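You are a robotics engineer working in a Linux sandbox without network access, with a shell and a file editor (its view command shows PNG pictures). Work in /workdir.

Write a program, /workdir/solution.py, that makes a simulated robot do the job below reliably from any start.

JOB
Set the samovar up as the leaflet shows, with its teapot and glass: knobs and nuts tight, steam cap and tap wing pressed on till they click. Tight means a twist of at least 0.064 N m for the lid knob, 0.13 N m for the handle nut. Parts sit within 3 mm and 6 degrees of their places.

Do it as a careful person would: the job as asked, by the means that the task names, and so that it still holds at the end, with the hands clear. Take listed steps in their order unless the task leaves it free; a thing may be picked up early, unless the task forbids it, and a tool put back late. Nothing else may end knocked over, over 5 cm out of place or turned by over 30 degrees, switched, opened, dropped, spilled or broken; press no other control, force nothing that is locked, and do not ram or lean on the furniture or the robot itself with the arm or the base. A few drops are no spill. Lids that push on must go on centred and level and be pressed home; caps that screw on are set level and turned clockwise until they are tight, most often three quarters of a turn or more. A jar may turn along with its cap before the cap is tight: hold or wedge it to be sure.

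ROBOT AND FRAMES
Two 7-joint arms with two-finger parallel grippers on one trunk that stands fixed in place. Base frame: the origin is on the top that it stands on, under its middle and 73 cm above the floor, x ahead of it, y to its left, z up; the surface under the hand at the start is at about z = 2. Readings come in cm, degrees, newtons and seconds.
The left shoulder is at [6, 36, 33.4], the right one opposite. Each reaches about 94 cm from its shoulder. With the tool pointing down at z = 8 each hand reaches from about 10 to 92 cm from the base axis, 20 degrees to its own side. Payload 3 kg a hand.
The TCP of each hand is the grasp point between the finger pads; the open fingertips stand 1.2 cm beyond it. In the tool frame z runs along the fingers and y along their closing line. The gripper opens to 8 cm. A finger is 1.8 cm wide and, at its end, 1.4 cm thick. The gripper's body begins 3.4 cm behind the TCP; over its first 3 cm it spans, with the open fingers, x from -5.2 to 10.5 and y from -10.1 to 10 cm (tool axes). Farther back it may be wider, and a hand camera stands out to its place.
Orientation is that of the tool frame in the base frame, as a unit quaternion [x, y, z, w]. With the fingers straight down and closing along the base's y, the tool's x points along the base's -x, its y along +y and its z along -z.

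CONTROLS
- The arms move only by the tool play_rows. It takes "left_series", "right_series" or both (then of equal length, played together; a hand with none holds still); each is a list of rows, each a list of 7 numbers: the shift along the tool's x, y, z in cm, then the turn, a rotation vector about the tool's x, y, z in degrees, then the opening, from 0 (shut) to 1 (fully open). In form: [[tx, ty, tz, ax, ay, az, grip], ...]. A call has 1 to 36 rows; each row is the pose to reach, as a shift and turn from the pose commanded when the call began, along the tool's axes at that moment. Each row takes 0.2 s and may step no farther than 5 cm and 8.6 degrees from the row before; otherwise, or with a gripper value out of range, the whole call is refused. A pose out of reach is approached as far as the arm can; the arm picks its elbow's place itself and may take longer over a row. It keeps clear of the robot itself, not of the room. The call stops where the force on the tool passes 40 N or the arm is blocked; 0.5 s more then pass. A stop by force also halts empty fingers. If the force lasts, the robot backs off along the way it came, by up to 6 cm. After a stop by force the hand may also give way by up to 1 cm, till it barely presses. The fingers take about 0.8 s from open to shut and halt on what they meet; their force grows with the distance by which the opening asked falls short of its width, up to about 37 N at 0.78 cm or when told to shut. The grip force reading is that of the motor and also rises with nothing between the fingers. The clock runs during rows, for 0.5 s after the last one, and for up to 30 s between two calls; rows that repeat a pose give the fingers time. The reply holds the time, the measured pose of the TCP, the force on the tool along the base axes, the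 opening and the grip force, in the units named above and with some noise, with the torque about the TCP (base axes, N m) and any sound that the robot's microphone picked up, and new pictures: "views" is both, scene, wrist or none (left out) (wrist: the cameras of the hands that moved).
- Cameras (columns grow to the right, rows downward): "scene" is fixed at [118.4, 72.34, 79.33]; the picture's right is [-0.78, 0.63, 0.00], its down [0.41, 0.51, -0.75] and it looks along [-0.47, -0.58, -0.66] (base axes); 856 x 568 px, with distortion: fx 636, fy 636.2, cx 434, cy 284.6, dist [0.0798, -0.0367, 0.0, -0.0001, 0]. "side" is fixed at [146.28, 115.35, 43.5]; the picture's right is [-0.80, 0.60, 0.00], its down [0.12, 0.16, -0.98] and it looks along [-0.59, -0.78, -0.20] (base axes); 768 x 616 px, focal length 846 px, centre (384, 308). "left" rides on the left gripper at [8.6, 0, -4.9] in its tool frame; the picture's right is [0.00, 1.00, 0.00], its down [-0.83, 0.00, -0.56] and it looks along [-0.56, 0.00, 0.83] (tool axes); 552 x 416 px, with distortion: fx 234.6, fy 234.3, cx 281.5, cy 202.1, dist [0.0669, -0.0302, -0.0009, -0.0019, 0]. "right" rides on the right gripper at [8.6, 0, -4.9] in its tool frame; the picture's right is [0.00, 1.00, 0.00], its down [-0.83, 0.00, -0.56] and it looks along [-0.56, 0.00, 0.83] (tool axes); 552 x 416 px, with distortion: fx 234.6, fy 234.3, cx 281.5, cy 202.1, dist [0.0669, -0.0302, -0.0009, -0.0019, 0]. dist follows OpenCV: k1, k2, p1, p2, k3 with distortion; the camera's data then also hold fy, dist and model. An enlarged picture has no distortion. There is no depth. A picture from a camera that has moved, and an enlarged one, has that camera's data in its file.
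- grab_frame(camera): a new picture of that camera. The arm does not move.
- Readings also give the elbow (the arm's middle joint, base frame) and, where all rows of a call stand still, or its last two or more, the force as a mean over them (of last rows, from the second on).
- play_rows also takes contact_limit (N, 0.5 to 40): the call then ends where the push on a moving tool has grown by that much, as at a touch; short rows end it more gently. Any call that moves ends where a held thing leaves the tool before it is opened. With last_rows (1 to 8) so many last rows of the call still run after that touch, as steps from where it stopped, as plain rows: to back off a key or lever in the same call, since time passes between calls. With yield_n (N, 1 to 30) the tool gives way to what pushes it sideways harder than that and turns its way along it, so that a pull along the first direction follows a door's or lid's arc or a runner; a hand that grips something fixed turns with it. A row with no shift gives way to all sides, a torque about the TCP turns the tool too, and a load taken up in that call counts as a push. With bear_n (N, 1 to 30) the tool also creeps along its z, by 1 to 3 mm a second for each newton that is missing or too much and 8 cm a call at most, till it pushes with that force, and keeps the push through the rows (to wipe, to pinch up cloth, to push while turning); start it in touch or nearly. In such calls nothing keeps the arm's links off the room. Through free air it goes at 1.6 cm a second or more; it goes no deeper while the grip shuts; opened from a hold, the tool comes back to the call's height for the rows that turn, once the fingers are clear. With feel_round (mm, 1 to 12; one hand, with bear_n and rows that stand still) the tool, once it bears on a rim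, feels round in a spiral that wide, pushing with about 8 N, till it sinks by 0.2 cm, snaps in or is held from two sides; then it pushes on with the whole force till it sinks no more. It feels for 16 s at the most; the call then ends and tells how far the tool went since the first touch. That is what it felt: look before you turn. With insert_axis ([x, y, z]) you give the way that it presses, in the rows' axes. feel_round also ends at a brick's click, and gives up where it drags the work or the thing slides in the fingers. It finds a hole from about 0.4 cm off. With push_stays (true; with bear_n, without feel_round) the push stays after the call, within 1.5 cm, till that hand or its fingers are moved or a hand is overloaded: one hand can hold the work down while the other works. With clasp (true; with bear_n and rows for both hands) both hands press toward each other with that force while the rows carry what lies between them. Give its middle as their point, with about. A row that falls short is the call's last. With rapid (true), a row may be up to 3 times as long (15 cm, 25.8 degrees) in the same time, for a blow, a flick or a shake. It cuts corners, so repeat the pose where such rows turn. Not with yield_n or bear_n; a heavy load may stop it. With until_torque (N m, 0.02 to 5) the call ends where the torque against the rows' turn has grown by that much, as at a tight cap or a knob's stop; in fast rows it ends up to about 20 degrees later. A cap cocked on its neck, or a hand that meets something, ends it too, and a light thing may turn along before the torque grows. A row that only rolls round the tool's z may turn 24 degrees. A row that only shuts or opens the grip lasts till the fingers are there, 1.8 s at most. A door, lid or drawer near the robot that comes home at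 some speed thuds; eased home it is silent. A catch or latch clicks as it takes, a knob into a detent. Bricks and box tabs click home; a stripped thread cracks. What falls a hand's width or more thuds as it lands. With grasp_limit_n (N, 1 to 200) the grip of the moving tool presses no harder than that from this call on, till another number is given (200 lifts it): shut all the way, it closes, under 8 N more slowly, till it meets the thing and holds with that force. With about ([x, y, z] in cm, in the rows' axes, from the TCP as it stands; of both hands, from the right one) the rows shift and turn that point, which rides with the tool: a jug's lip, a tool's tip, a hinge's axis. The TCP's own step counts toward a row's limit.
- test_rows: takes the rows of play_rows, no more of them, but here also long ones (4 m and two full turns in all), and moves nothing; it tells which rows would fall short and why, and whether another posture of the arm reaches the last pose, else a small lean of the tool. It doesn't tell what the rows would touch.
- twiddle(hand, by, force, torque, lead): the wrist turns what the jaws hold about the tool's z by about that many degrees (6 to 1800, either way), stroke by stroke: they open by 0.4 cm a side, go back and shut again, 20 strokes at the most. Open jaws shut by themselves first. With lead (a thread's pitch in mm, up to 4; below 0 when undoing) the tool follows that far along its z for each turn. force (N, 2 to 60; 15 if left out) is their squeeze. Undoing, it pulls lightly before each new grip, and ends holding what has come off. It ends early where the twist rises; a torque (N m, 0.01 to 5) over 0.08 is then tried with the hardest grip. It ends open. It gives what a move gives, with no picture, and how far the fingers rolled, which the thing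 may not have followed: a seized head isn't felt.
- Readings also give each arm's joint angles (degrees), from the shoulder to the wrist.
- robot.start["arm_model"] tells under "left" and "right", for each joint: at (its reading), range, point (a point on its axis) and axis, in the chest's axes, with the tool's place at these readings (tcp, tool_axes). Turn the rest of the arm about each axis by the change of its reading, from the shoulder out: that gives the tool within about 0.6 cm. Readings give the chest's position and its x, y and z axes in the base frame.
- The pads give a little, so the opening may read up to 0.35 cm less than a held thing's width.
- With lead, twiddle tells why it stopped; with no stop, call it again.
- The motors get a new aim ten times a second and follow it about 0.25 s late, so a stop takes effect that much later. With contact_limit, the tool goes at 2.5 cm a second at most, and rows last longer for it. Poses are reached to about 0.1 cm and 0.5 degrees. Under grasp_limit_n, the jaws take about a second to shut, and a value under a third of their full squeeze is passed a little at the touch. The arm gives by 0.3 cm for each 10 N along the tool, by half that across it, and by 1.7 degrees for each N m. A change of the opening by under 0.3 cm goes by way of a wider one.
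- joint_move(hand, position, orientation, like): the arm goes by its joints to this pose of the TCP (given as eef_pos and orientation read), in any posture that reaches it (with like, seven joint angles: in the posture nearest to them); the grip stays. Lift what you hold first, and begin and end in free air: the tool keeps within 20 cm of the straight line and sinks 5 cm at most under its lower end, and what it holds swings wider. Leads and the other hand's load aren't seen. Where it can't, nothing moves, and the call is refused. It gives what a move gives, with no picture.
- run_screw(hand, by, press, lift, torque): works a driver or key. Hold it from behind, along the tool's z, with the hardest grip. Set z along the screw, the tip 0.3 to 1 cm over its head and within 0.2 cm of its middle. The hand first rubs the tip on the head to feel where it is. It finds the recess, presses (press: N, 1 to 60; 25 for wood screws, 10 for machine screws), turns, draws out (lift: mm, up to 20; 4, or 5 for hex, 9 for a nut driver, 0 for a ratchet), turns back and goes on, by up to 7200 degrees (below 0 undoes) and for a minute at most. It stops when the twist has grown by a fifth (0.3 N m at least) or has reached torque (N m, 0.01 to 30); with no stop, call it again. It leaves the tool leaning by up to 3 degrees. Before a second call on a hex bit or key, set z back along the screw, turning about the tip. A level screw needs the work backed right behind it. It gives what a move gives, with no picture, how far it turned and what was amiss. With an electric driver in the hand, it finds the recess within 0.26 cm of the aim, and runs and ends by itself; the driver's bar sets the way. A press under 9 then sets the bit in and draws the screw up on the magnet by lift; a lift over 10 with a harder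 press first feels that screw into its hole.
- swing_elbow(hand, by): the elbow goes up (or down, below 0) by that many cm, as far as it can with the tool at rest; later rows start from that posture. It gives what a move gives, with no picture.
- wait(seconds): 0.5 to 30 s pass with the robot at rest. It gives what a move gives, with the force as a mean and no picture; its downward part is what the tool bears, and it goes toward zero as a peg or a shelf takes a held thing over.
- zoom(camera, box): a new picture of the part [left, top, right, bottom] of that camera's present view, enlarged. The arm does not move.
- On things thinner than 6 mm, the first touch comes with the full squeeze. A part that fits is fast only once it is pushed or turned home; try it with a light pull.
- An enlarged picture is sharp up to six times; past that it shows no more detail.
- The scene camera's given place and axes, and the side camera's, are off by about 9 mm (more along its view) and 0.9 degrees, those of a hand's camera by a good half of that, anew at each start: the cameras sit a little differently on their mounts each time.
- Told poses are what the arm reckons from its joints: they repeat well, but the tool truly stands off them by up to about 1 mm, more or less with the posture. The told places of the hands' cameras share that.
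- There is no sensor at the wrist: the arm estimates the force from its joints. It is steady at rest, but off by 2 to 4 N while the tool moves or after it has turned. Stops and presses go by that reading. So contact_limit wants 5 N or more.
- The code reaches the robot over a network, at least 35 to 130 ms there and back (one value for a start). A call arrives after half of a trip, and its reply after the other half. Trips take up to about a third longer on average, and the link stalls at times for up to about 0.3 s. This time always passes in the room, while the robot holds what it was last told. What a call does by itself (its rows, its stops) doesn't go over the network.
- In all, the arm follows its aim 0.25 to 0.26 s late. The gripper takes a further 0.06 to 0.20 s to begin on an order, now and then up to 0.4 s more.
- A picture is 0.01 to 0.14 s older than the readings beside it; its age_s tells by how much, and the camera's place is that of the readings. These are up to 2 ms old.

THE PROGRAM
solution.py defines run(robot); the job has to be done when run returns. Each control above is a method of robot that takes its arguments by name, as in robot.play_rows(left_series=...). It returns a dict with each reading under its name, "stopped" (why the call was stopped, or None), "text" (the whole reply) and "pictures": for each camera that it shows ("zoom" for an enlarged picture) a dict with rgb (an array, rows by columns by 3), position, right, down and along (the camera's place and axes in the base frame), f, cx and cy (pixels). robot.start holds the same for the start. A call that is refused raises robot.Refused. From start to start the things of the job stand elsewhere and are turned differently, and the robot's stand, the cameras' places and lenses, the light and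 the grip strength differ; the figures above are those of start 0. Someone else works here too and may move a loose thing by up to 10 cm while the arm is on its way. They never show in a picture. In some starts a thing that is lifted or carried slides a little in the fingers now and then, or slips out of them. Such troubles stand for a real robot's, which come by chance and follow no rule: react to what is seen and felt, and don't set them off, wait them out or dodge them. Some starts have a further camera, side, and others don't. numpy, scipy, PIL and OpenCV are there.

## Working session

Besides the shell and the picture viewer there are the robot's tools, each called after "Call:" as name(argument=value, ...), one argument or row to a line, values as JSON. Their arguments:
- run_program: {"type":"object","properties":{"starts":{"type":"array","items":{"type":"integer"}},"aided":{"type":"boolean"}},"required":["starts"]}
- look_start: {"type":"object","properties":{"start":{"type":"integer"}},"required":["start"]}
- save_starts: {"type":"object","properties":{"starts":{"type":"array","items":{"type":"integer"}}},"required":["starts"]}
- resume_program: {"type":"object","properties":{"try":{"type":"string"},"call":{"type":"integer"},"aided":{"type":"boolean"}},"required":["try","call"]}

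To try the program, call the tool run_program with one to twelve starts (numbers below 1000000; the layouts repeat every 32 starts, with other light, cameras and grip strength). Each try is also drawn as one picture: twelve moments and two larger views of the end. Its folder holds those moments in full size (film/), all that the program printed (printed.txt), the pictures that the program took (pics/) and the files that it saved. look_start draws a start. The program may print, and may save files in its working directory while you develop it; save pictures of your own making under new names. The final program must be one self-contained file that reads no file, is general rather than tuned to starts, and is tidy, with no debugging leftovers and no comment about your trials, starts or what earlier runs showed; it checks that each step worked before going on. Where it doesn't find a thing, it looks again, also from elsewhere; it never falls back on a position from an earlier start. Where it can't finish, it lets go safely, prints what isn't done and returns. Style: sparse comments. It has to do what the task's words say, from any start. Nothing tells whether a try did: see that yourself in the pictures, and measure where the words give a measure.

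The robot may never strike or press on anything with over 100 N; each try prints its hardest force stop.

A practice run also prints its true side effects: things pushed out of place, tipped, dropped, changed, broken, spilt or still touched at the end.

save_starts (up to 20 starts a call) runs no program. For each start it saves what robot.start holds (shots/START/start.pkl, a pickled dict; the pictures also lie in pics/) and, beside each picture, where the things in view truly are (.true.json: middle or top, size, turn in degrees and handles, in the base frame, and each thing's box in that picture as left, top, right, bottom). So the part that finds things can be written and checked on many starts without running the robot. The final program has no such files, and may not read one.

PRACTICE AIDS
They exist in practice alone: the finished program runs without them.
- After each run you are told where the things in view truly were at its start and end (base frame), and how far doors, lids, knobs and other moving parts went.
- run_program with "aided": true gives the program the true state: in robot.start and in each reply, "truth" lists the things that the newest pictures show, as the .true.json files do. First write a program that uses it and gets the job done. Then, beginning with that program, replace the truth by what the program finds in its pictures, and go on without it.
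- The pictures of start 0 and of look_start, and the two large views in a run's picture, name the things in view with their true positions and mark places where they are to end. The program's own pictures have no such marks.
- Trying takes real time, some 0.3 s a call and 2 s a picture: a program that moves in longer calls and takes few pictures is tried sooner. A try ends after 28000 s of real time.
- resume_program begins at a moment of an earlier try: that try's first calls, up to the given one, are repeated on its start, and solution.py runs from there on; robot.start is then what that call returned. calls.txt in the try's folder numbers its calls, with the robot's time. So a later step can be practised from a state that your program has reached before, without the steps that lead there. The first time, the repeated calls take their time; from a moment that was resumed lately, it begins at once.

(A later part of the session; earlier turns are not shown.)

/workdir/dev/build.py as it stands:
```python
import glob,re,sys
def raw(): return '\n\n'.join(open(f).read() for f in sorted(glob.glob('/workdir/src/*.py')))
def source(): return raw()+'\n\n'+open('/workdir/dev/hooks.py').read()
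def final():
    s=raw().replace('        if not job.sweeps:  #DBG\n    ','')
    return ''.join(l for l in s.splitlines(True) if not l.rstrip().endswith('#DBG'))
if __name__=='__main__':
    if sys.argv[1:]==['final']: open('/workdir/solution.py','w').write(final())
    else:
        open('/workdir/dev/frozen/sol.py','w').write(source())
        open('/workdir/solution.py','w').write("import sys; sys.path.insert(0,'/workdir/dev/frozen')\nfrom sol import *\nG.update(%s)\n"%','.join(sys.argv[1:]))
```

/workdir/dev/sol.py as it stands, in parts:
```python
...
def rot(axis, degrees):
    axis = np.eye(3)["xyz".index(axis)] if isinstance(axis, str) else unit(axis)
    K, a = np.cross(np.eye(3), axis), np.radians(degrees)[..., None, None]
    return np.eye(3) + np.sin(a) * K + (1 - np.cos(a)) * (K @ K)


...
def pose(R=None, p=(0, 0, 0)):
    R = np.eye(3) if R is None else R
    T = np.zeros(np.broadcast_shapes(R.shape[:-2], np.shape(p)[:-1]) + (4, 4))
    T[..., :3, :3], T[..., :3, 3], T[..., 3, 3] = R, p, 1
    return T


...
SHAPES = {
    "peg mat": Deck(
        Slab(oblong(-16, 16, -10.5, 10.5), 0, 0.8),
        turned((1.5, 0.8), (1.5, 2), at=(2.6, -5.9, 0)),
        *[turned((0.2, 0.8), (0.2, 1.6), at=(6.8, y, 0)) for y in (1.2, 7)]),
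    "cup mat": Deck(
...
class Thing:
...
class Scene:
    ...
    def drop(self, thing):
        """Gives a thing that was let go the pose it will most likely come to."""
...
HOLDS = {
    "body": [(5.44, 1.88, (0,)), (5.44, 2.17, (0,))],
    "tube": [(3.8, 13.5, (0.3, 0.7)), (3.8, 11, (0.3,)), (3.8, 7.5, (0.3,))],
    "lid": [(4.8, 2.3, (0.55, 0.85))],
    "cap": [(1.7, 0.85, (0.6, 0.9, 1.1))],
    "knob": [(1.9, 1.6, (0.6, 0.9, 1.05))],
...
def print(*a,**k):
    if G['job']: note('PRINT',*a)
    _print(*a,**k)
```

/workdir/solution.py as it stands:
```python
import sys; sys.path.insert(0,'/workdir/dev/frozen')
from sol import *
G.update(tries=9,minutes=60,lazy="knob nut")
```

```bash
cd /workdir; cat src/f_arm.py src/g_scene.py
```

```text
# ---------------------------------------------------------------- one arm with its hand and camera

class Trouble(Exception):
    """A step did not work out."""


class Moved(Trouble):
    """The samovar no longer stands where it was measured."""


class Arm:
    def __init__(self, robot, hand):
        self.robot, self.hand, self.readings = robot, hand, dict(robot.start)
        self.chain = Chain(hand, robot.start)
        self.side = 1 if hand == "left" else -1
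        self.lens = robot.start["pictures"][hand]
        self.mount = inv(self.tool) @ told_camera(self.lens)
        self.opening = self.gap
        self.load, self.hold, self.balks = None, None, 0

    def read(self, name):
        return np.array(self.readings[f"{self.hand}_{name}"], float)

    @property
    def tool(self):
        return pose(Rotation.from_quat(self.read("orientation")).as_matrix(), self.read("eef_pos"))

    @property
    def gap(self):
        return float(self.read("finger_gap"))

    @property
    def joints(self):
        return self.read("joint angles")

    @property
    def force(self):
        return self.read("wrist_force")

    def call(self, control, **arguments):
        try:
            reply = getattr(self.robot, control)(**arguments)
        except self.robot.Refused as refusal:
            raise Trouble(f"{control} was refused: {refusal}")
        self.readings.update(reply)
        if self.load and self.load.name in CLICKING and any(sound in str(reply.get("heard")) for sound in ("snap", "click")):
            self.load.fast = True
        dbg_call(self, control, arguments, reply)  #DBG
        return reply

    def play(self, poses, **options):
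        """Goes through the poses, a row each."""
        origin = self.tool
        for first in range(0, len(poses), 36):
            chunk = np.array(poses[first:first + 36])
            steps = inv(origin) @ chunk
            rows = np.c_[steps[:, :3, 3], rotvec(steps[:, :3, :3]), np.full(len(chunk), np.clip(self.opening / 8, 0, 1))]
            reply = self.call("play_rows", **{f"{self.hand}_series": rows.round(4).tolist()}, **options)
            origin = chunk[-1]
            if self.load and self.opening == 0 and (self.gap < 0.1 or "left the tool" in str(reply["stopped"])):
                self.lose(chunk[max(self.nearest(chunk) - 4, 0)])
            if reply["stopped"]:
                break
        return reply

    def nearest(self, poses):
        return np.abs(poses - self.tool).sum((1, 2)).argmin()

    def lose(self, tool):
        """Notes that the load has most likely fallen from this pose."""
        thing, self.load = self.load, None
        thing.T, thing.credit = tool @ self.hold, 0.0
        thing.T[2, 3] = MAT
        raise Trouble(f"the {thing.name} slipped out of the fingers")

    def move(self, *goals, step=3.0, **options):
        rows = paced([self.tool, *goals], step)
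        return self.play([*rows, rows[-1]], **options)

    def reach(self, *goals, step=3.0, slack=0.4):
        """Moves through free air, and makes sure of arriving."""
        trail = np.array([self.tool, *paced([self.tool, *goals], 1.5)])
        for path in (goals, goals[-1:]):
            stop = self.move(*path, step=step)["stopped"]
            if stop:
                break
            miss = inv(goals[-1]) @ self.tool
            if norm(miss[:3, 3]) < slack and norm(rotvec(miss[:3, :3])) < 4 * slack:
                return
            note("short", vec(miss), self.read("joint angles"))  #DBG
        self.move(*trail[self.nearest(trail)::-1][:8], step=1.5)
        raise Trouble(f"the {self.hand} arm was held up")

    def take_posture(self, q):
        tool = self.chain.tool(q)
        self.call("joint_move", hand=self.hand, position=tool[:3, 3].tolist(), like=q.tolist(),
                  orientation=Rotation.from_matrix(tool[:3, :3]).as_quat().tolist())

    def jaws(self, opening, squeeze=200):
        self.opening = opening
        return self.play([self.tool], grasp_limit_n=squeeze)

    def stroke(self, turn, goal):
        """Turns what stands between the jaws, opens them and rolls back to the goal."""
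        step = inv(self.tool) @ goal
        legs = [(0, turn, 0)] * bool(turn) + [(turn, heading(step[:3, 0]), self.opening / 8)]
        rows = np.array([(0, 0, 0, 0, 0, roll, grip) for a, b, grip in legs for roll in (*np.linspace(a, b, 2 + int(abs(b - a) / 23.5)), b)])
        rows[-1, :6] = *step[:3, 3], *rotvec(step[:3, :3])
        self.call("play_rows", **{f"{self.hand}_series": rows.round(4).tolist()})

    def frames(self, tool, points):
        """Which of the points the camera has in its picture, above the fingers."""
        x, y, z = apply(inv(tool @ self.mount), points).T
        return (np.abs(x) < 1.05 * z) & (y > -0.8 * z) & (y < 0.3 * z)

    def picture(self, points, margin):
        """An enlarged picture that frames the points."""
        lens, size = self.lens, np.array(self.lens["rgb"].shape[1::-1], float)
        points = (np.reshape(points, (-1, 1, 3)) + margin * np.r_[np.eye(3), -np.eye(3)]).reshape(-1, 3)
        rays = apply(inv(self.tool @ self.mount), points)
        rays = np.clip(rays[:, :2] / np.maximum(rays[:, 2:], 0.1), -1.2, 1.2)
        bulge = np.polyval([*lens["dist"][1::-1], 1], dot(rays, rays))
        uv = np.clip(rays * bulge[:, None] * lens["f"] + [lens["cx"], lens["cy"]], 0, size)
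        half = size / 2 * np.clip(((np.ptp(uv, axis=0) + 8) / size).max(), 1 / 6, 1)
        middle = np.clip((uv.min(0) + uv.max(0)) / 2, half, size - half)
        if half[0] > 0.45 * size[0]:
            return self.call("grab_frame", camera=self.hand)["pictures"][self.hand]
        return self.call("zoom", camera=self.hand, box=np.r_[middle - half, middle + half].round(2).tolist())["pictures"]["zoom"]

    def view(self, points, margin=0.5):
        view = View(self.picture(points, margin), self.tool @ self.mount)
        view.arm, view.tool, view.fingers = self, self.tool, fingers(self.tool, self.gap)
        view.fingers += [(self.load.shape, self.tool @ self.hold)] if self.load else []
        dbg_view(view)  #DBG
        return view

    def calibrate(self):
        """Finds how the camera sits on its mount from how it sees the fingers."""
        support = 0.0
        for opening, spread in ((8.0, 1.1), (8.0, 0.3), (3.0, 0.0)):
            if abs(self.gap - opening) > 0.1:
                self.jaws(opening)
            pair = fingers(np.eye(4), self.gap)
            clouds = [apply(self.tool @ place, FINGER.cloud) for _, place in pair]
            pictures = [self.picture(clouds, 9)] if spread > 1 else [self.picture(cloud, 0.2 + spread) for cloud in clouds]
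            views = [View(picture, self.mount) for picture in pictures]
            starts = pose(p=np.unique(spread * grid(*[[-1, 0, 1]] * 3), axis=0))
            seen, _ = best_of(fit(pair, T, views, freedom(0.1 + spread / 3), 0.2 + spread * 0.7, rounds=2) for T in starts)
            seen, support = fit(pair, seen, views, freedom(0.15, 0.5), 0.3)
            self.mount = inv(seen) @ self.mount
        return support > 0.42


def between(a, b, t):
    turn = Rotation.from_rotvec(np.multiply.outer(t, rotvec(a[:3, :3].T @ b[:3, :3])), degrees=True)
    return pose(a[:3, :3] @ turn.as_matrix(), a[:3, 3] + np.multiply.outer(t, b[:3, 3] - a[:3, 3]))


def paced(poses, step, turn=8.2):
    """Rows along a chain of poses that start and end gently."""
    poses = np.array(poses)
    legs = inv(poses[:-1]) @ poses[1:]
    lengths = np.maximum(norm(legs[:, :3, 3]) / step, norm(rotvec(legs[:, :3, :3])) / turn) + 1e-6
    ends = np.cumsum(lengths)
    weights = np.r_[0.5, np.ones(int(ends[-1])), 0.5]
    marks = np.cumsum(weights) / weights.sum() * ends[-1]
    legs = np.minimum(np.searchsorted(ends, marks), len(ends) - 1)
    return [between(poses[i], poses[i + 1], 1 - (ends[i] - s) / lengths[i]) for i, s in zip(legs, marks)]


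def backed(tool, distance):
    return tool @ pose(p=(0, 0, -distance))
# ---------------------------------------------------------------- what stands where

TABLE, MAT = 2.0, 2.8
CORNERS = grid([0, 1], [0, 1], [0, 1])


class Thing:
    def __init__(self, name, T):
        self.name, self.shape, self.T = name, SHAPES[name], T
        self.fitted, self.fast, self.screwed, self.credit = False, False, 0.0, 0.0

    @property
    def middle(self):
        return apply(self.T, self.shape.middle)

    @property
    def cloud(self):
        return apply(self.T, self.shape.cloud)

    @property
    def tilt(self):
        return tilt(self.T)

    @property
    def loose(self):
        return not self.fitted and not isinstance(self.shape, Deck)

    def turn(self, R):
        self.T = pose(R @ self.T[:3, :3], self.middle - R @ self.T[:3, :3] @ self.shape.middle)


class Scene:
    def __init__(self):
        self.things, self.wall, self.mishaps = [], -55.0, []

    def named(self, name):
        return [t for t in self.things if t.name == name]

    def lacks(self, name):
        return 1 + (name in PAIRS) - len(self.named(name))

    def taken(self, thing):
        """Whether a known thing fills the room that this one would need."""
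        P = thing.middle + 0.5 * (thing.cloud - thing.middle)
        return any(t.shape.wraps(apply(inv(t.T), P)).mean() > 0.2 for t in self.things)

    def ground(self, P):
        height = np.full(np.shape(P)[:-1], TABLE)
        for thing in self.things:
            if isinstance(thing.shape, Deck):
                height[thing.shape.covers(apply(inv(thing.T), P))] = TABLE + thing.shape.sheet.high
        return height

    def room(self, P, margin=0.0):
        """How far points stay from the strip where the leaflet stands and, less the margin, from the wall and the window sill."""
        x, y, z = np.moveaxis(P, -1, 0)
        sill = np.max([75 - x, y - self.wall - 7, np.abs(z - 23.5) - 2], 0)
        leaflet = np.max([0.87 * (x - 43) + 0.5 * (z - TABLE), z - 28, 20 - x, -8 - y], 0)
        return np.min([y - self.wall - margin, sill - margin, leaflet], 0)

    def settle(self, thing):
        """Rests a measured pose on the ground."""
        floor = self.ground(thing.cloud[thing.shape.cloud[:, 2] < 0.05])
        if thing.name in REVERSIBLE and thing.tilt > 120:
            thing.turn(rot(thing.T[:3, 1], 180))
            return self.settle(thing)
        if thing.tilt < (2 + 15 / thing.shape.radius if np.ptp(floor) == 0 else 2.5):
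            thing.turn(align(thing.T[:3, 2], UP))
        drop = (thing.cloud[:, 2] - self.ground(thing.cloud)).min()
        if abs(drop) < (0.5 if thing.tilt < 0.1 else 0.15):
            thing.T = shifted(thing.T, -drop * UP)

    def drop(self, thing):
        """Gives a thing that was let go the pose it will most likely come to."""
        cloud = thing.shape.cloud
        faces = ConvexHull(cloud - cloud.mean(0)).equations
        for _ in range(3):
            normals = faces[:, :3] @ thing.T[:3, :3].T
            thing.turn(align(normals[np.argmax(normals[:, 2] / faces[:, 3])], -UP))
        thing.T = shifted(thing.T, UP * (self.ground(thing.cloud) - thing.cloud[:, 2]).max())
        self.settle(thing)

    def free_spots(self, thing, near):
        """Places within easy reach that have level ground and the most room about them."""
        left, right = sorted(t.T[1, 3] for t in self.things if "mat" in t.name)
        spots = grid(np.arange(47, 78), np.arange(left - 10, right + 12), [0])
        heights = self.ground(spots[:, None] + (thing.shape.radius + 0.5 if thing.tilt > 30 else thing.shape.foot + 0.7) * level(np.arange(0, 360, 30.0)))
        spots[:, 2] = heights[:, 0]
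        P = self.obstacles(thing).tops
        P = P[P[:, 2] > MAT + 0.1][::2]
        room = (norm(spots[:, None, :2] - P[:, :2]) - 0.3 * np.minimum(P[:, 2] - TABLE, 15)).min(1)
        merit = np.minimum(room, thing.shape.radius + 7) - norm(spots - near) / 20 - np.maximum(spots[:, 0] - 70, 0) / 3
        on_tray = SHAPES["body"].covers(apply(inv(self.named("body")[0].T), spots))
        merit[(np.ptp(heights, axis=1) > 0) | on_tray | (room < thing.shape.high[1] - 0.5)] = -np.inf
        found = []
        while len(found) < 4 and np.isfinite(merit.max()):
            found.append(spots[merit.argmax()])
            merit[norm(spots - found[-1]) < 10] = -np.inf
        return found

    def slide(self, motion):
        """Moves the body with all that is fitted to it."""
        for thing in self.things:
            if thing.fitted or thing.name == "body":
                thing.T = motion @ thing.T

    def supposing(self, motion, *gone):
        scene = copy.copy(self)
        scene.things = [t if t.loose else copy.copy(t) for t in self.things if t not in gone]
        scene.slide(motion)
        return scene

    def others(self, *but):
        return [(t.shape, t.T) for t in self.things if t not in but]

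    def obstacles(self, *but):
        unseen = grid(range(45, 90, 3), range(-50, 55, 3), [20])
        return Obstacles(self, np.vstack([t.cloud for t in self.things if t not in but] + [unseen] * self.lacks("body")))


def hand_boxes(gap, sweep=0.0, wider=0.0):
    """The hand as boxes in the tool's axes (low corners, high corners) while it backs off by sweep and opens wider."""
    g, w = gap / 2, (gap + wider) / 2
    finger = [(0.9, g, w + 1.45, -0.65, 1.2), (1, g + 0.8, w + 2.1, -1.5, -0.65), (1, g + 1.15, w + 2.6, -3.4, -1.5)]
    boxes = [(-x, min(s * y0, s * y1), z0, x, max(s * y0, s * y1), z1) for x, y0, y1, z0, z1 in finger for s in (1, -1)]
    boxes += [(-2.1, -10.1, -5, 2.1, 10.1, -3.4), (-3, -10.1, -11, 3, 10.1, -5), (-5.2, -1.7, -8.1, 0, 1.7, -4.4),
              (7.6, -1.3, -8.3, 10.2, 1.3, -4.9), (0, -1.3, -10, 11, 1.3, -6), (-4.5, -4.5, -16, 4.5, 8.8, -11)]
    return np.array(boxes)[:, :3] - UP * sweep, np.array(boxes)[:, 3:]


def box_corners(T, boxes):
    low, high = boxes
    corners = (low[:, None] + CORNERS * (high - low)[:, None]).reshape(-1, 3)
    return corners @ T[..., :3, :3].swapaxes(-1, -2) + T[..., None, :3, 3]


def box_gap(P, boxes):
    low, high = boxes
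    return norm(np.maximum(np.maximum(low - P[:, None], P[:, None] - high), 0)).min(initial=5.0)


class Obstacles:
    def __init__(self, scene, points):
        self.scene, self.points, self.tree = scene, points, cKDTree(points)
        order = np.argsort(-points[:, 2])
        self.tops = points[order[np.unique(np.round(points[order, :2] / 0.5) @ [1000, 1], return_index=True)[1]]]
        self.coarse = cKDTree(points[order[np.unique(np.round(points[order] / 1.2) @ [1e6, 1000, 1], return_index=True)[1]]])

    def above_ground(self, T, boxes):
        P = box_corners(T, boxes)
        return (P[..., 2] - self.scene.ground(P)).min(-1)

    def room(self, T, boxes):
        return self.scene.room(box_corners(T, boxes)).min(-1)

    def hand_gap(self, tool, boxes):
        P = apply(inv(tool), self.points[self.tree.query_ball_point(apply(tool, [2, 0, -8]), 19)])
        return min(box_gap(P[((P > boxes[0].min(0) - 1.5) & (P < boxes[1].max(0) + 1.5)).all(1)], boxes), self.room(tool, boxes))

    def arm_gap(self, arm, q):
        centres, radii = arm.chain.spheres(q)
        gaps = [self.coarse.query(centres, distance_upper_bound=10)[0], centres[..., 2] - MAT, self.scene.room(centres, 2) - 0.4]
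        return (np.min(gaps, 0) - radii).min(-1)

    def leeway(self, arm, tool, q):
        return np.minimum(self.arm_gap(arm, q), self.room(tool, hand_boxes(8)))

    def posture(self, arm, tool):
        """The joint angles that reach a pose with the least strain and the most room, and how awkward they are."""
        q, cost = (a[0] for a in arm.chain.postures(tool[None], 2.0))
        for some in ([cost.argmin()], np.argsort(cost)[:40]):
            room = self.arm_gap(arm, q[some])
            if room[0] > 4 or np.isinf(cost.min()):
                break
        cost = cost[some] + np.where(room > 0.6, 3 / np.clip(room, 0.6, 4) - 0.75, np.inf)
        return q[some][cost.argmin()], cost.min()

    def rise(self, T, boxes, margin):
        """How far boxes at T must go up to pass over everything."""
        corners = box_corners(T, boxes)[:, :2]
        P = self.tops[((self.tops[:, :2] > corners.min(0) - 2 * margin) & (self.tops[:, :2] < corners.max(0) + 2 * margin)).all(1)]
        P, down = apply(inv(T), P)[:, None], -T[2, :3] + 1e-9
        t0, t1 = (boxes[0] - margin - P) / down, (boxes[1] + margin - P) / down
        enter, leave = np.minimum(t0, t1).max(-1), np.maximum(t0, t1).min(-1)
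        return leave[enter < leave].max(initial=margin - self.above_ground(T, boxes))

    def headroom(self, arm, tool, margin):
        """How far the hand and its load must go up from this pose to pass over everything."""
        rise = self.rise(tool, hand_boxes(max(arm.gap, arm.opening)), margin)
        if arm.load:
            rise = max(rise, self.rise(tool @ arm.hold, np.swapaxes(arm.load.shape.boxes, 0, 1), margin))
        return rise
```

```bash
cd /workdir; cat src/h_plan.py src/j_cell.py
```

```text
# ---------------------------------------------------------------- routes and grasps

def attitude(arm, tool):
    """A tool pose as position, turn about the upright (within the wrist's range) and lean."""
    lean = align(-UP, tool[:3, 2])
    middle = heading(tool[:3, 3] - 20 * tool[:3, 2] - arm.chain.shoulder) - 45 * arm.side
    turn = heading((lean.T @ tool[:3, :3] @ DOWN)[:, 0])
    return np.r_[tool[:3, 3], middle + wrap(turn - middle), rotvec(lean)]


def from_attitude(a):
    return pose(Rotation.from_rotvec(a[..., 4:], degrees=True).as_matrix() @ rot("z", a[..., 3]) @ DOWN, a[..., :3])


def joint_line(a, b, step=22):
    return np.linspace(a, b, 2 + int(np.abs(b - a).max() / step))


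def routes(arm, goal, posture, obstacles):
    """Ways to the goal over whatever stands between: how much room each lacks, a first leg, postures to take, a last leg."""
    chain, a, b = arm.chain, attitude(arm, arm.tool), attitude(arm, goal)
    t, ramp = np.linspace(0, 1, 2 + int(max(norm(b[:2] - a[:2]) / 1.5, norm(b[3:] - a[3:]) / 9))), np.linspace(0, 1, 6)
    inward = unit((chain.shoulder * [1, 0.5, 0] - (a[:3] + b[:3]) / 2) * [1, 1, 0])
    usual = 1.0 if len(t) < 10 else 2.5
    wanted = min(2.3, *obstacles.leeway(arm, np.array([arm.tool, goal]), np.array([arm.joints, posture]))) - 0.3
    alike = np.clip(obstacles.arm_gap(arm, posture) / 3, 0.4, 2)

    def lack(steps):
        q = np.vstack([joint_line(*pair, 6) for pair in zip(steps, steps[1:])])
        jump = np.abs(np.diff(steps, axis=0)).max() - 40
        return max(jump, wanted - obstacles.leeway(arm, chain.tool(q), q).min(), *(obstacles.headroom(arm, T, 0.6) for T in chain.tool(q)))

    for margin, bow, extra in ((usual, 0, 0), (usual, 8, 0), (usual, 0, 7), (2, 18, 0), (2, 12, 10), (1, 0, 0), (1, 8, 16), (1, -8, 0), (6, 0, 0)):
        way = a + t[:, None] * (b - a)
        way[:, :3] += np.sin(np.pi * t)[:, None] * (bow * inward + extra * UP)
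        floor = way[:, 2] + np.maximum([obstacles.headroom(arm, T, margin) for T in from_attitude(way)], 0)
        way[:, 2] = np.minimum(np.maximum.accumulate(floor), np.maximum.accumulate(floor[::-1])[::-1])
        top = from_attitude(way)
        tools = np.r_[between(arm.tool, top[0], ramp[:-1]), top, between(top[-1], goal, ramp[1:])]
        q = np.array([chain.follow(arm.joints, tools), chain.follow(posture, tools[::-1])[::-1]])
        misses = norm((chain.tool(q) - tools) @ [10, 0, 0, 1])
        before, after = np.maximum(wanted - obstacles.leeway(arm, tools, q), 0) + 0.3 * np.maximum(misses - 0.5, 0)
        before, after = np.maximum.accumulate(before), np.maximum.accumulate(after[::-1])[::-1]
        k = 5 + np.argmin((np.maximum(before, after) + norm(q[0] - q[1]) / 1000)[5:-5])
        if norm(np.subtract(*chain.spheres(q[:, k])[0])).max() < alike:
            yield max(before[k], after[k]), [], [], tools
            continue
        steps = [chain.follow(like, tools[[k, k, k]])[-1] for like in joint_line(*q[:, k])]
        yield max(before[k], after[k], lack(steps)), tools[:k + 1], steps[1:], tools[k + 1:]
        for i, j in ((5 + len(t) // 4, -6 - len(t) // 4), (5, -6)):
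            steps = joint_line(q[0, i], q[1, j])
            yield max(before[i], after[j], lack(steps)) + 0.1, tools[:i + 1], steps[1:], tools[j + 1:]


# For each part, the bands that may be held, the best first: the width between the pads, the height on the axis,
# and how far beyond the TCP that point may lie. The body is held by the ring on its tray.
HOLDS = {
    "body": [(5.44, 1.88, (0,)), (5.44, 2.17, (0,))],
    "tube": [(3.8, 13.5, (0.3, 0.7)), (3.8, 11, (0.3,)), (3.8, 7.5, (0.3,))],
    "lid": [(4.8, 2.3, (0.55, 0.85))],
    "cap": [(1.7, 0.85, (0.6, 0.9, 1.1))],
    "knob": [(1.9, 1.6, (0.6, 0.9, 1.05))],
    "grip": [(2.34, 2.1, (0.3, 0.7, 0.9))],
    "nut": [(1.86, 0.9, (0.55, 0.9, 1.05))],
    "spindle": [(1.9, 2.85, (0.6, 0.9, 1.05))],
    "wing": [(3.1, 2.55, (0.2, 0.6)), (0.5, 2.4, (0.2, 0.6)), (1.9, 0.8, (0.6, 0.9, 1.05))],
    "crown": [(5.8, 3.35, (0.3, 0.7)), (4.86, 0.9, (0.3, 0.7))],
    "teapot": [(5.2, 6.55, (0.7, 1.0))],
    "strainer": [(5.2, 4.22, (0.65,)), (4.14, 2.2, (0.3,)), (4.14, 1, (0.3,))],
    "potlid": [(1.4, 2.35, (0.45, 0.8)), (5, 0.75, (0.6, 0.9))],
    "holder": [(4.2, 2.4, (0.3, 0.7, 1.0)), (4.2, 1, (0.3,))],
    "glass": [(4.4, 7, (0.3, 0.7)), (3.55, 1.5, (0.3, 0.7))],
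}


class Grasp:
    """A tool pose in the part's frame that closes across its axis and leans from it by the pitch."""

    def __init__(self, tool, width, pitch, cost):
        self.tool, self.width, self.pitch, self.cost = tool, width, pitch, cost
        self.opening = min(width + 1.4, 8.0)


def grasps(name, T, pitches, bands=9):
    side = np.cross(UP, T[:3, 2]) @ T[:3, :3]
    axis, found = (*RING, 0) if name == "body" else (0, 0, 0), []
    for rank, (width, height, depths) in enumerate(HOLDS[name][:bands]):
        turns = np.arange(0, 360, 10) + (heading(side) if tilt(T) > 45 else 0)
        if name == "wing" and rank < 2:
            turns = np.array([0, 180]) + 90 * rank
        offsets = (0, -0.4, 0.4) if tilt(T) > 45 and SHAPES[name].height < 2.5 else (0,)
        for (k, depth), pitch, offset in itertools.product(enumerate(depths), pitches, offsets):
            tools = backed(pose(rot("z", turns) @ DOWN @ rot("y", pitch), UP * (height + offset) + axis), depth)
            found += [Grasp(tool, width, pitch, 1.2 * rank + 0.5 * k + abs(pitch) / 25 + 4 * abs(offset)) for tool in tools]
    return found


Plan = collections.namedtuple("Plan", "cost thing arm grasp goal final")


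def cheapest(plans):
    return min(filter(None, plans), key=lambda plan: plan.cost, default=None)


def remembered(method):
    """Keeps a planner's answers for arguments that are all but the same."""
    @functools.wraps(method)
    def recall(self, *arguments):
        key = method, *((a.round(2) + 0).tobytes() if isinstance(a, np.ndarray) else a for a in arguments)
            self.known[key] = method(self, *arguments)
    return recall


class Planner:
    """Picks the arm, the grasp and the goal that leave the most room for moving one thing."""

    def __init__(self, scene, arms, thing, *ignored):
        self.scene, self.arms, self.thing = scene, arms, thing
        self.obstacles = scene.obstacles(thing, *ignored)
        self.known = {}

    @remembered
    def hand_cost(self, tool, opening, way_in):
        obstacles, boxes = self.obstacles, hand_boxes(opening, way_in)
        gap = obstacles.hand_gap(tool, boxes) if obstacles.above_ground(tool, boxes) > 0.05 else 0
        if gap < 0.1 or obstacles.rise(backed(tool, way_in), hand_boxes(opening), 0.05) > 0:
            return np.inf
        return 0.4 / min(gap, 1.5)

    @remembered
    def cost(self, arm, tool, opening, way_in):
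        """How awkward it is to come straight down, and then so far along the fingers, to this pose."""
        cost = self.hand_cost(tool, opening, way_in)
        if np.isfinite(cost):
            cost += self.obstacles.posture(arm, tool)[1]
        if np.isfinite(cost) and way_in:
            cost += 0.3 * self.obstacles.posture(arm, shifted(backed(tool, way_in), UP))[1]
        for hand, failed in self.scene.mishaps:
            change = inv(failed) @ tool
            cost += (hand == arm.hand) * 2 * np.exp(-norm(np.r_[change[:3, 3] / 3, rotvec(change[:3, :3]) / 40]) ** 2)
        return cost

    @remembered
    def fits(self, tool, width):
        return box_gap(apply(inv(tool), self.thing.shape.cloud), hand_boxes(width + 0.5, 6, 1.1)) > 0.08

    def delivery(self, arm, grasp, goals, turn=0.0, bound=np.inf, extra=None):
        """The cheapest of the (penalty, pose) goals for a grasp, as its cost and pose."""
        best = (bound, None)
        for penalty, goal in goals(grasp):
            if penalty + 0.25 < best[0]:
                tool = goal @ grasp.tool
                cost = penalty + self.cost(arm, tool, grasp.width + 0.8, 0 if extra else 4)
                if cost < best[0]:
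                    cost += abs(attitude(arm, tool)[3] - turn) / 900 + (extra(self, arm, tool) if extra else 0)
                    best = min(best, (cost, goal), key=lambda option: option[0])
        return best

    def best(self, T, choices, goals, bound, extra=None):
        """The cheapest plan that takes the thing from pose T to one of the goals."""
        tools, best = T @ np.array([g.tool for g in choices]), None
        able = np.flatnonzero(self.obstacles.above_ground(tools, hand_boxes(1)) > 0)
        ranked = [(choices[i].cost + strain, arm, choices[i]) for arm in self.arms if len(able)
                  for i, strain in zip(able, arm.chain.solve(tools[able])[1]) if np.isfinite(strain)]
        for least, arm, grasp in sorted(ranked, key=lambda r: r[0]):
            if least + 0.6 > bound:
                break
            tool = T @ grasp.tool
            taking = grasp.cost + self.cost(arm, tool, grasp.opening, 6)
            if taking + 0.3 < bound and self.fits(grasp.tool, grasp.width):
                turn = attitude(arm, tool)[3]
                taking += abs(turn - attitude(arm, arm.tool)[3]) / 900
                cost, goal = self.delivery(arm, grasp, goals, turn, bound - taking, extra)
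                if goal is not None:
                    best = Plan(taking + cost, self.thing, arm, grasp, goal, bool(extra))
                    bound = 0.96 * best.cost
        return best

    def spots(self):
        return self.scene.free_spots(self.thing, (self.thing.middle + self.scene.named("body")[0].middle) / 2)

    def rests(self, grasp, banned=()):
        """Goals on free spots: upright, or so nearly that the thing stands up by itself, or else lying."""
        shape = self.thing.shape
        tipping = np.degrees(np.arctan2(shape.foot, 0.6 * shape.height))
        for slant, penalty in ((0, 0), (6, 1), (12, 2), (18, 4), (90, 9), (100, 10), (180, 18)):
            lean = grasp.pitch - np.copysign(slant, grasp.pitch)
            if abs(lean) <= 65 and not 0.6 * tipping < slant < 90:
                Rs = rot("z", np.arange(0, 360, 45.0)) @ DOWN @ rot("y", lean) @ grasp.tool[:3, :3].T
                offsets = Rs @ shape.middle * [1, 1, 0] + UP * (shape.cloud @ Rs[0, 2]).min()
                for rank, spot in enumerate(self.spots):
                    for goal in pose(Rs, spot - offsets):
                        shunned = sum(3 * np.exp(-norm((goal - T)[:3] * [1, 1, 1, 0.2]).sum() / 2) for T in banned)
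                        yield penalty + 0.3 * rank + (slant > 45) * (1 + goal[0, 2]) + shunned, goal

    def aside(self, T, banned=()):
        """The cheapest plan that takes the thing from pose T to a free spot."""
        ends = [T, T @ self.thing.shape.flip][:1 + (self.thing.name in REVERSIBLE and tilt(T) > 45)]
        plans = []
        for end in ends:
            pitches = [p for p in np.arange(-180, 181, 7.5) if abs(abs(p) - tilt(end)) < 55]
            plan = self.best(end, grasps(self.thing.name, end, pitches), functools.partial(self.rests, banned=banned), 40)
            if plan:
                grasp = Grasp(inv(T) @ end @ plan.grasp.tool, plan.grasp.width, plan.grasp.pitch, 0)
                plans.append(plan._replace(grasp=grasp, goal=plan.goal @ inv(end) @ T))
        return cheapest(plans)

    def towards(self, T, direct, stages=2):
        """The first move of a series that takes the thing from pose T to its seat by way of so many free spots at most."""
        plan, banned = direct(self, T) if tilt(T) < 25 else None, []
        while stages and len(banned) < 2 + 2 * stages and not (plan and plan.cost < 6):
            first = self.aside(T, banned)
            if not first or plan and first.cost + 2 > plan.cost:
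                break
            rested = Thing(self.thing.name, first.goal)
            self.scene.drop(rested)
            then = self.towards(rested.T, direct, (stages - 1) * (rested.tilt > 25))
            if then:
                return cheapest([plan, first._replace(cost=first.cost + then.cost + 1)])
            banned.append(first.goal)
        return plan

    @remembered
    def swing(self, arm, tool):
        """How far the opened hand can roll back and forth about a screwed part."""
        turns = np.arange(-140, 141, 5.0)
        tools = tool @ pose(rot("z", turns))
        q, strain = arm.chain.solve(tools)
        ends = []
        for way in (-1, 1):
            i = middle = len(turns) // 2
            while 0 < i < 2 * middle and strain[i + way] < strain[middle] + 0.4 and np.abs(q[i + way] - q[i]).max() < 60:
                if self.hand_cost(tools[i + way], 2.95, 0) > 1.3:
                    break
                i += way
            ends.append(turns[i])
        return ends
# ---------------------------------------------------------------- moving about and looking

WORKTOP = np.array([[42.0, -60.0], [94.0, 56.0]])


class Cell:
    """Both arms at the table."""

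    def __init__(self, robot):
        self.arms = [Arm(robot, hand) for hand in HANDS]
        self.scene, self.sweeps, self.home = Scene(), 0, None

    @property
    def body(self):
        return self.scene.named("body")[0]

    def travel(self, arm, goal, work=None):
        """Takes the hand to the goal, and the arm into the posture that suits the work pose near it."""
        obstacles, work, step = self.scene.obstacles(arm.load), goal if work is None else work, 3.5 if arm.load else 4.8
        posture = arm.chain.follow(obstacles.posture(arm, work)[0], between(work, goal, np.linspace(0, 1, 4)))[-1]
        options = []
        for option in routes(arm, goal, posture, obstacles):
            options = sorted([*options, option], key=lambda o: o[0])
            if sum(o[0] <= 0 for o in options) > arm.balks:
                break
        lack, first, postures, last = options[arm.balks]
        if lack > 0: note("route fault", lack)  #DBG
        arm.balks = (arm.balks + 1) % 4
        if len(first):
            arm.reach(*first, step=step, slack=1.0)
        for q in postures:
            arm.take_posture(q)
        arm.reach(*last, step=step / (1 + lack), slack=1.0)
        arm.balks = 0

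    def park(self, arm):
        rest = pose(DOWN, (42, 7 + 49 * arm.side, 42))
        if norm(arm.tool[:3, 3] - rest[:3, 3]) > 2:
            self.travel(arm, rest)

    def go(self, arm, goal, work=None):
        self.park(self.arms[arm is self.arms[0]])
        self.travel(arm, goal, work)

    def station(self, eye, points):
        """Brings a hand's camera to the eye point, facing the points. Gives that arm, or None."""
        obstacles, options = self.scene.obstacles(), []
        for arm in self.arms:
            tools = []
            for turn, slant in itertools.product(range(0, 360, 15), (10, 18, 26, 34)):
                R = rot("z", turn) @ DOWN
                R = align(R @ rot("y", -slant) @ UP, unit(points - eye).mean(0)) @ R
                tools.append(pose(R, eye - R @ arm.mount[:3, 3]))
            for tool, q, strain in zip(tools, *arm.chain.solve(np.array(tools))):
                change = attitude(arm, tool) - attitude(arm, arm.tool)
                effort = strain + angle(tool[:3, 2], -UP) / 30 + abs(change[3]) / 400 + norm(change[:3]) / 150
                options.append((effort - arm.side * eye[1] / 25 - 6 * arm.frames(tool, points).mean(), arm, tool, q))
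        for cost, arm, tool, q in sorted(options, key=lambda o: o[0]):
            if np.isfinite(cost) and obstacles.headroom(arm, tool, 2) <= 0 and obstacles.leeway(arm, tool, q) > 2:
                with contextlib.suppress(Trouble):
                    self.go(arm, tool)
                    return arm
                break
        return None

    def sweep(self):
        """Views of the whole worktop, each patch from several sides, and from other places each time."""
        size = np.ptp(WORKTOP, axis=0) / [2, 4]
        square = grid([0, 0.5, 1], [0, 0.5, 1])
        patches = [np.c_[WORKTOP[0] + (cell + square) * size, np.full(9, TABLE + 1)] for cell in grid(range(2), range(4))]
        change = self.sweeps % 3
        eyes = [(42 + 5 * change, 15 - 5 * change, 47), (76 + 2 * change, 15 - 4 * change, 44), (76, 40 - 3 * change, 44), (42 + 6 * change, 40, 47)]
        views = []
        for side, (x, y, z) in itertools.product((-1, 1), eyes):
            near = [patch for patch in patches if abs(patch[:, 1].mean() - y * side) < 33]
            arm = self.station(np.array([x, y * side, z + 2 * change]), np.vstack(near))
            views += [arm.view(patch) for patch in near if arm]
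        self.sweeps += 1
        return views

    def circle(self, centre, radius):
        """Views of one patch from all round."""
        patch = centre * [1, 1, 0] + UP * MAT + radius * level(np.arange(0, 360, 45.0))
        views = []
        for bearing in (135, 45, -45, -135):
            eyes = (centre * [1, 1, 0] + out * level(bearing) - [back, 0, 0] + UP * (z + radius)
                    for out, back, z in ((13, 0, 24), (11, 3, 32), (8, 10, 26)))
            arm = next(filter(None, (self.station(eye, patch) for eye in eyes)), None)
            views += [arm.view(patch)] if arm else []
        return views

    def update(self, views, low, high):
        """Checks the loose things within bounds against the views and seeks the missing. Gives doubtful finds."""
        scene = self.scene
        doubted = [t for t in scene.things if t.loose and ((low < t.middle[:2]) & (t.middle[:2] < high)).all()]
        scene.things = [t for t in scene.things if t not in doubted]
        finder = Finder(scene, views, low, high)
        for names in BY_SIZE:
            kept = [t for t in doubted if t.name in names and (finder.weigh(t) if len(finder.showing(t)) > 1 else t).credit > 0.47]
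            scene.things += kept
            finder.cover(kept)
            finder.search(names)
        for thing in scene.things:
            if thing.loose:
                scene.settle(thing)
        dbg_scene(self, doubted)  #DBG
        return sorted(finder.hints, key=lambda t: -t.credit)

    def survey(self):
        """Finds everything on the table."""
        views, fixed = self.sweep(), Scene()
        fixed.things += find_mats(views)
        finder = Finder(fixed, views, *WORKTOP)
        bodies = finder.guesses("body", 0, finder.spots, 3) + [finder.weigh(copy.copy(t)) for t in self.scene.named("body")]
        fixed.things += sorted((t for t in bodies if t.credit > 0.33), key=lambda t: t.credit)[-1:]
        if len(fixed.things) < 3:
            raise Trouble("the samovar's body or a mat was not found")
        true_up(self.arms, views, fixed)
        if self.home is None:
            self.home = fixed.things[2].T
        else:
            self.scene.slide(fixed.things[2].T @ inv(self.body.T))
        self.scene.things = fixed.things + [t for t in self.scene.things if t.loose or t.fitted]
        self.scene.wall = wall = find_wall(views, fixed.things[0])
        for hint in self.update(views, (41, wall + 2), (94, wall + 120))[:5]:
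            if self.scene.lacks(hint.name):
                self.look_around(hint.middle, hint.shape.radius + 4)

    def look_around(self, centre, radius):
        self.update(self.circle(centre, radius), centre[:2] - radius, centre[:2] + radius)

    def in_sight(self, arm, tool, points, *but):
        """The share of the points that the camera would see from this pose of the hand."""
        eye, seen = apply(tool, arm.mount[:3, 3]), arm.frames(tool, points)
        for shape, T in self.scene.others(arm.load, *but) + ([(arm.load.shape, tool @ arm.hold)] if arm.load else []):
            seen &= ~shape.hides(apply(inv(T), points), apply(inv(T), eye))
        return seen.mean()

    def vantage(self, arm, hover, points, *but):
        """A pose near the hover pose that sees the points from another side, at best from straight above."""
        obstacles, eye, target = self.scene.obstacles(arm.load), apply(hover, arm.mount[:3, 3]), points.mean(0)
        over = (target - eye) * [1, 1, 0]
        best = (-np.inf, shifted(hover, 3 * UP))
        for shift in (over, 0.6 * over, *np.multiply.outer([7, 12], level(heading(over) + np.arange(0, 360, 60.0))).reshape(-1, 3)):
            tool = shifted(hover, shift)
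            tool = shifted(tool, UP * max(1.5, obstacles.headroom(arm, tool, 1.2)))
            q, strain = obstacles.posture(arm, tool)
            if np.isfinite(strain) and obstacles.leeway(arm, tool, q) > 1:
                ray = apply(tool, arm.mount[:3, 3]) - target
                merit = min(angle(ray, eye - target), 25) / 10 - angle(ray, UP) / 40 - norm(ray) / 12 - strain
                best = max(best, (merit + 5 * self.in_sight(arm, tool, points, *but), tool), key=lambda option: option[0])
        return best[1]

    def approach(self, arm, hover, work, points, *but):
        """Views of the points from the side and then from the hover pose, where the hand stays."""
        self.go(arm, self.vantage(arm, hover, points[::1 + len(points) // 24], *but))
        side = arm.view(points, 1.0)
        self.go(arm, hover, work)
        return [side, arm.view(points, 1.0)]
```

```bash
cd /workdir/dev; python build.py tries=9 minutes=60 >/dev/null; python - <<'EOF'
import sol
from sol import *
sc=Scene()
for name in HOLDS:
    if name=='body': continue
    shape=SHAPES[name]
    tipping = np.degrees(np.arctan2(shape.foot, 0.6 * shape.height))
    out=[]
    for sl in (0,6,12,18,90,100,180):
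        if 0.6*tipping<sl<90: out.append('  -'); continue
        r=[]
        for az in (0,90,180,270):
            t=Thing(name,pose(rot('y',sl)@rot('z',az),(60,0,5)))
            sc.drop(t); r.append(int(round(t.tilt)))
        out.append(str(sorted(set(r))))
    print(name, round(tipping), out)
EOF
cat mock.py | head -80
```

```text
tube 12 ['[0]', '[0]', '  -', '  -', '[90]', '[90]', '[0]']
lid 71 ['[0]', '[0]', '[0]', '[0]', '[90]', '[180]', '[180]']
cap 43 ['[0]', '[0]', '[0]', '[0]', '[90]', '[90]', '[180]']
knob 25 ['[0]', '[0]', '[0]', '  -', '[90]', '[90]', '[180]']
grip 20 ['[0]', '[0]', '[0]', '  -', '[90]', '[90]', '[0]']
nut 40 ['[0]', '[0]', '[0]', '[0]', '[90]', '[90]', '[180]']
spindle 9 ['[0]', '  -', '  -', '  -', '[90]', '[90]', '[180]']
wing 21 ['[0]', '[0]', '[0]', '  -', '[77, 104]', '[77, 104]', '[139]']
crown 47 ['[0]', '[0]', '[0]', '[0]', '[82]', '[82]', '[180]']
teapot 28 ['[0]', '[0]', '[0]', '  -', '[43, 65, 95]', '[65, 95, 111]', '[180]']
strainer 35 ['[0]', '[0]', '[0]', '[0]', '[82]', '[82]', '[180]']
potlid 39 ['[0]', '[0]', '[0]', '[0]', '[133, 134]', '[133, 134]', '[180]']
holder 46 ['[0]', '[0]', '[0]', '[0]', '[0, 90]', '[90]', '[178]']
glass 22 ['[0]', '[0]', '[0]', '  -', '[86]', '[86]', '[180]']
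# kinematic stand-in: runs the job on saved scenes and reports the least clearances
from p1 import *
import dbg
class Mock:
    Refused=KeyError
    def __init__(s,J): s.J=J; s.t=0; s.T={a.hand:a.tool for a in J.arms}; s.q={a.hand:a.joints for a in J.arms}; s.gap={h:8. for h in HANDS}; s.w=0; s.bad={}; s.n=0; s.jm=0; s.pressed=False
    def arm(s,h): return s.J.arms[HANDS.index(h)]
    def reply(s,h,**k):
        s.n+=1; T=s.arm(h).chain.tool(s.q[h]); s.t+=.5
        return {h+'_eef_pos':T[:3,3],h+'_orientation':Rotation.from_matrix(T[:3,:3]).as_quat(),h+'_finger_gap':s.gap[h],h+'_joint angles':s.q[h],'stopped':None,'clock':s.t,**k}
    def flag(s,k,v): s.bad[s.step+':'+k]=round(float(min(v,s.bad.get(s.step+':'+k,9))),2)
    def check(s,h,Q,free):
        a=s.arm(h); O=s.J.scene.obstacles(a.load); g=O.arm_gap(a,Q).min()
        if g<.3 and not(s.step=='body' and not free): s.flag('arm@%d'%s.n,g)
        o=s.arm(HANDS[h=='right']); c,r=o.chain.spheres(s.q[o.hand]); g=(norm(a.chain.spheres(Q)[0][:,:,None]-c)-r).min()-5.7
        if g<3: s.flag('other',g)
        for T in a.chain.tool(Q):
            g=min(O.hand_gap(T,hand_boxes(s.gap[h]+.1)),O.above_ground(T,hand_boxes(s.gap[h]))+.2)
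            if g<=0 and len(Q)>1 and free: s.flag('hand',g)
        s.rel=False
    def play_rows(s,contact_limit=None,**k):
        h='left' if 'left_series' in k else 'right'; rows=np.array(k[h+'_series']); a=s.arm(h); T=np.array([s.T[h]@delta(r[:6]) for r in rows])
        d=inv(np.r_[[s.T[h]],T[:-1]])@T; assert len(rows)<=36 and norm(d[:,:3,3]).max()<5 and ((norm(rotvec(d[:,:3,:3]))<8.6)|(norm(rotvec(d[:,:3,:3]))<24)&(norm(d[:,:3,3])<.01)).all()
        s.gap[h]=rows[-1,6]*8 or s.w; Q=a.chain.follow(s.q[h],T); s.check(h,Q,(contact_limit or 0)<14 and not s.pressed); s.pressed=(contact_limit or 0)>14 or s.pressed and len(rows)==1; s.q[h]=Q[-1]; s.T[h]=T[-1]; s.t+=.2*len(rows)
        m=norm(a.chain.tool(Q)[:,:3,3]-T[:,:3,3]).max()
        if m>.7: s.flag('miss',-m)
        return s.reply(h,heard='snap' if (contact_limit or 0)>14 else None)
    def joint_move(s,hand,position,orientation,like):
        s.T[hand]=pose(Rotation.from_quat(orientation).as_matrix(),position); s.q[hand]=s.arm(hand).chain.follow(np.array(like),np.array([s.T[hand]]*3))[-1]; s.jm+=1; s.check(hand,s.q[hand][None],True); return s.reply(hand)
    def twiddle(s,hand,**k): return s.reply(hand,stopped='torque asked for',**{'fingers rolled':30})
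    def wait(s,seconds): return {}
def play(J,tag):
    M=Mock(J); J.surveyed=True; J.sweeps=7; J.home=J.body.T; G['tries']=8; M.step='start'; M.rel=False; out=[]; T0=time.time()
    for a in J.arms: a.robot=M
    dbg.dbg_call=lambda *a:None; Arm.view=lambda *a,**k:None; Job.measure=lambda *a,**k:True; Job.measure_mate=lambda *a:True; Job.measure_hold=lambda *a:None
    Job.look_around=Job.survey=lambda *a:out.append('LOOK%s'%vec(inv(J.home)@J.body.T)[[0,1,5]].round()); Job.inspect=lambda *a:[]
    def lower(self,arm,goal,beyond): arm.move(goal@inv(arm.hold),step=.5); return 0.
    Job.lower=lower
    def plan(p):
        M.w=p.grasp.width; M.step=p.thing.name; dt=time.time()-M.t0
        if not p.final or p.cost>6 or dt>8: out.append('%s%s %s%.0f p%d%s'%(p.thing.name,'' if p.final else '(%d>%d)'%(p.thing.tilt,tilt(p.goal)+.5),p.arm.hand[0],p.cost,p.grasp.pitch,' %ds'%dt if dt>8 else ''))
        M.t0=time.time()
    def pr(*a):
        if 'no hand' in a[0] or 'in the way' in a[0]: raise Trouble('')
        out.append(a[0][:-15])
    dbg.dbg_plan=plan; dbg._print=pr
    dbg.note=lambda *a,**k:out.append('%s %s'%(a[0],np.round(a[1],1))) if a[0] in('route fault','draw') else None
    M.t0=time.time()
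    try: getattr(J,'arrange',int)()
    except Trouble as e: out.append('FAIL %s'%e)
    for step in STEPS:
        M.t0=time.time(); ts=[t for t in J.scene.named(step.name) if t.loose]
        if not ts: out.append('NO '+step.name); continue
        try: J.install(step)
        except Trouble as e:
            out.append('FAIL %s %s %ds'%(step.name,[(*t.middle.round(1).tolist()[:2],int(t.tilt)) for t in ts],time.time()-M.t0)); t=ts[0]; t.T=J.seat(step)@pose(rot('z',step.facings[0])); t.fitted=True
    print(tag,'%ds'%(time.time()-T0),'sim %d calls %d jm %d:'%(M.t,M.n,M.jm),'; '.join(out)[:600],M.bad or '',flush=True)
import builtins; print=builtins.print
if __name__=='__main__':
    for s in map(int,sys.argv[1:]): play(job_of(s),s)
```

```bash
cd /workdir/dev; (timeout 560 python mock.py 10 18 24 15 2>&1 | cut -c1-700 > o1 &) ; timeout 560 python mock.py 4 22 27 3 2>&1 | cut -c1-700 > o2; sleep 5; cat o1 o2
```

```text
10 118s sim 930 calls 526 jm 61: tube(89>180) r5 p-45; knob(0>0) r5 p-15; grip(0>0) r6 p45; nut(0>0) r6 p-7; body(0>0) l15 p30 32s; LOOK[9. 5. 2.]; nut(0>6) l12 p45; strainer(80>90) l14 p-82; body(0>0) l15 p30; LOOK[0. 0. 0.]; strainer(82>0) r6 p60; holder(21>0) l5 p30 
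18 95s sim 763 calls 430 jm 43: nut(0>0) l5 p-15; nut(0>0) l9 p-30; body(0>0) l9 p-20 19s; LOOK[-2.  1.  8.]; holder(0>0) l5 p0 15s 
24 255s sim 831 calls 483 jm 63: grip(90>0) r9 p60; nut(0>0) r4 p-7; glass(87>90) l16 p-90 82s; body(0>0) l15 p30 79s; LOOK[-4. -1.  3.]; spindle l3 p-18 8s; holder(12>0) l6 p7 13s; glass(86>12) r12 p-75 9s; route fault 0.1; route fault 0.8 {'glass:arm@454': 0.14, 'glass:arm@456': 0.22}
15 87s sim 800 calls 456 jm 55: nut(88>90) r24 p-82; nut(90>12) r9 p60; holder(0>0) l13 p52 12s; route fault 0.1; route fault 1.2; holder l4 p-30 11s; glass(83>90) l24 p-105; glass(86>0) l7 p60 {'glass:hand': 0.0}
4 87s sim 756 calls 417 jm 36: nut(91>90) r25 p-105; nut(90>12) r8 p60; body(0>0) r7 p-10 34s; LOOK[ 3. -0. -7.]; nut(0>0) r9 p45 
22 180s sim 769 calls 436 jm 51: knob(89>90) r25 p-112; knob(90>6) r9 p60; body(0>0) l9 p-20 104s; LOOK[-3.  0.  6.]; body(0>0) l10 p30 17s; LOOK[1. 1. 3.] {'grip:hand': 0.0}
```

```bash
cd /workdir/dev; cat o2 | tail -2; python build.py tries=9 minutes=60 'lazy="knob nut"'
```

```text
4 87s sim 756 calls 417 jm 36: nut(91>90) r25 p-105; nut(90>12) r8 p60; body(0>0) r7 p-10 34s; LOOK[ 3. -0. -7.]; nut(0>0) r9 p45 
22 180s sim 769 calls 436 jm 51: knob(89>90) r25 p-112; knob(90>6) r9 p60; body(0>0) l9 p-20 104s; LOOK[-3.  0.  6.]; body(0>0) l10 p30 17s; LOOK[1. 1. 3.] {'grip:hand': 0.0}
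```

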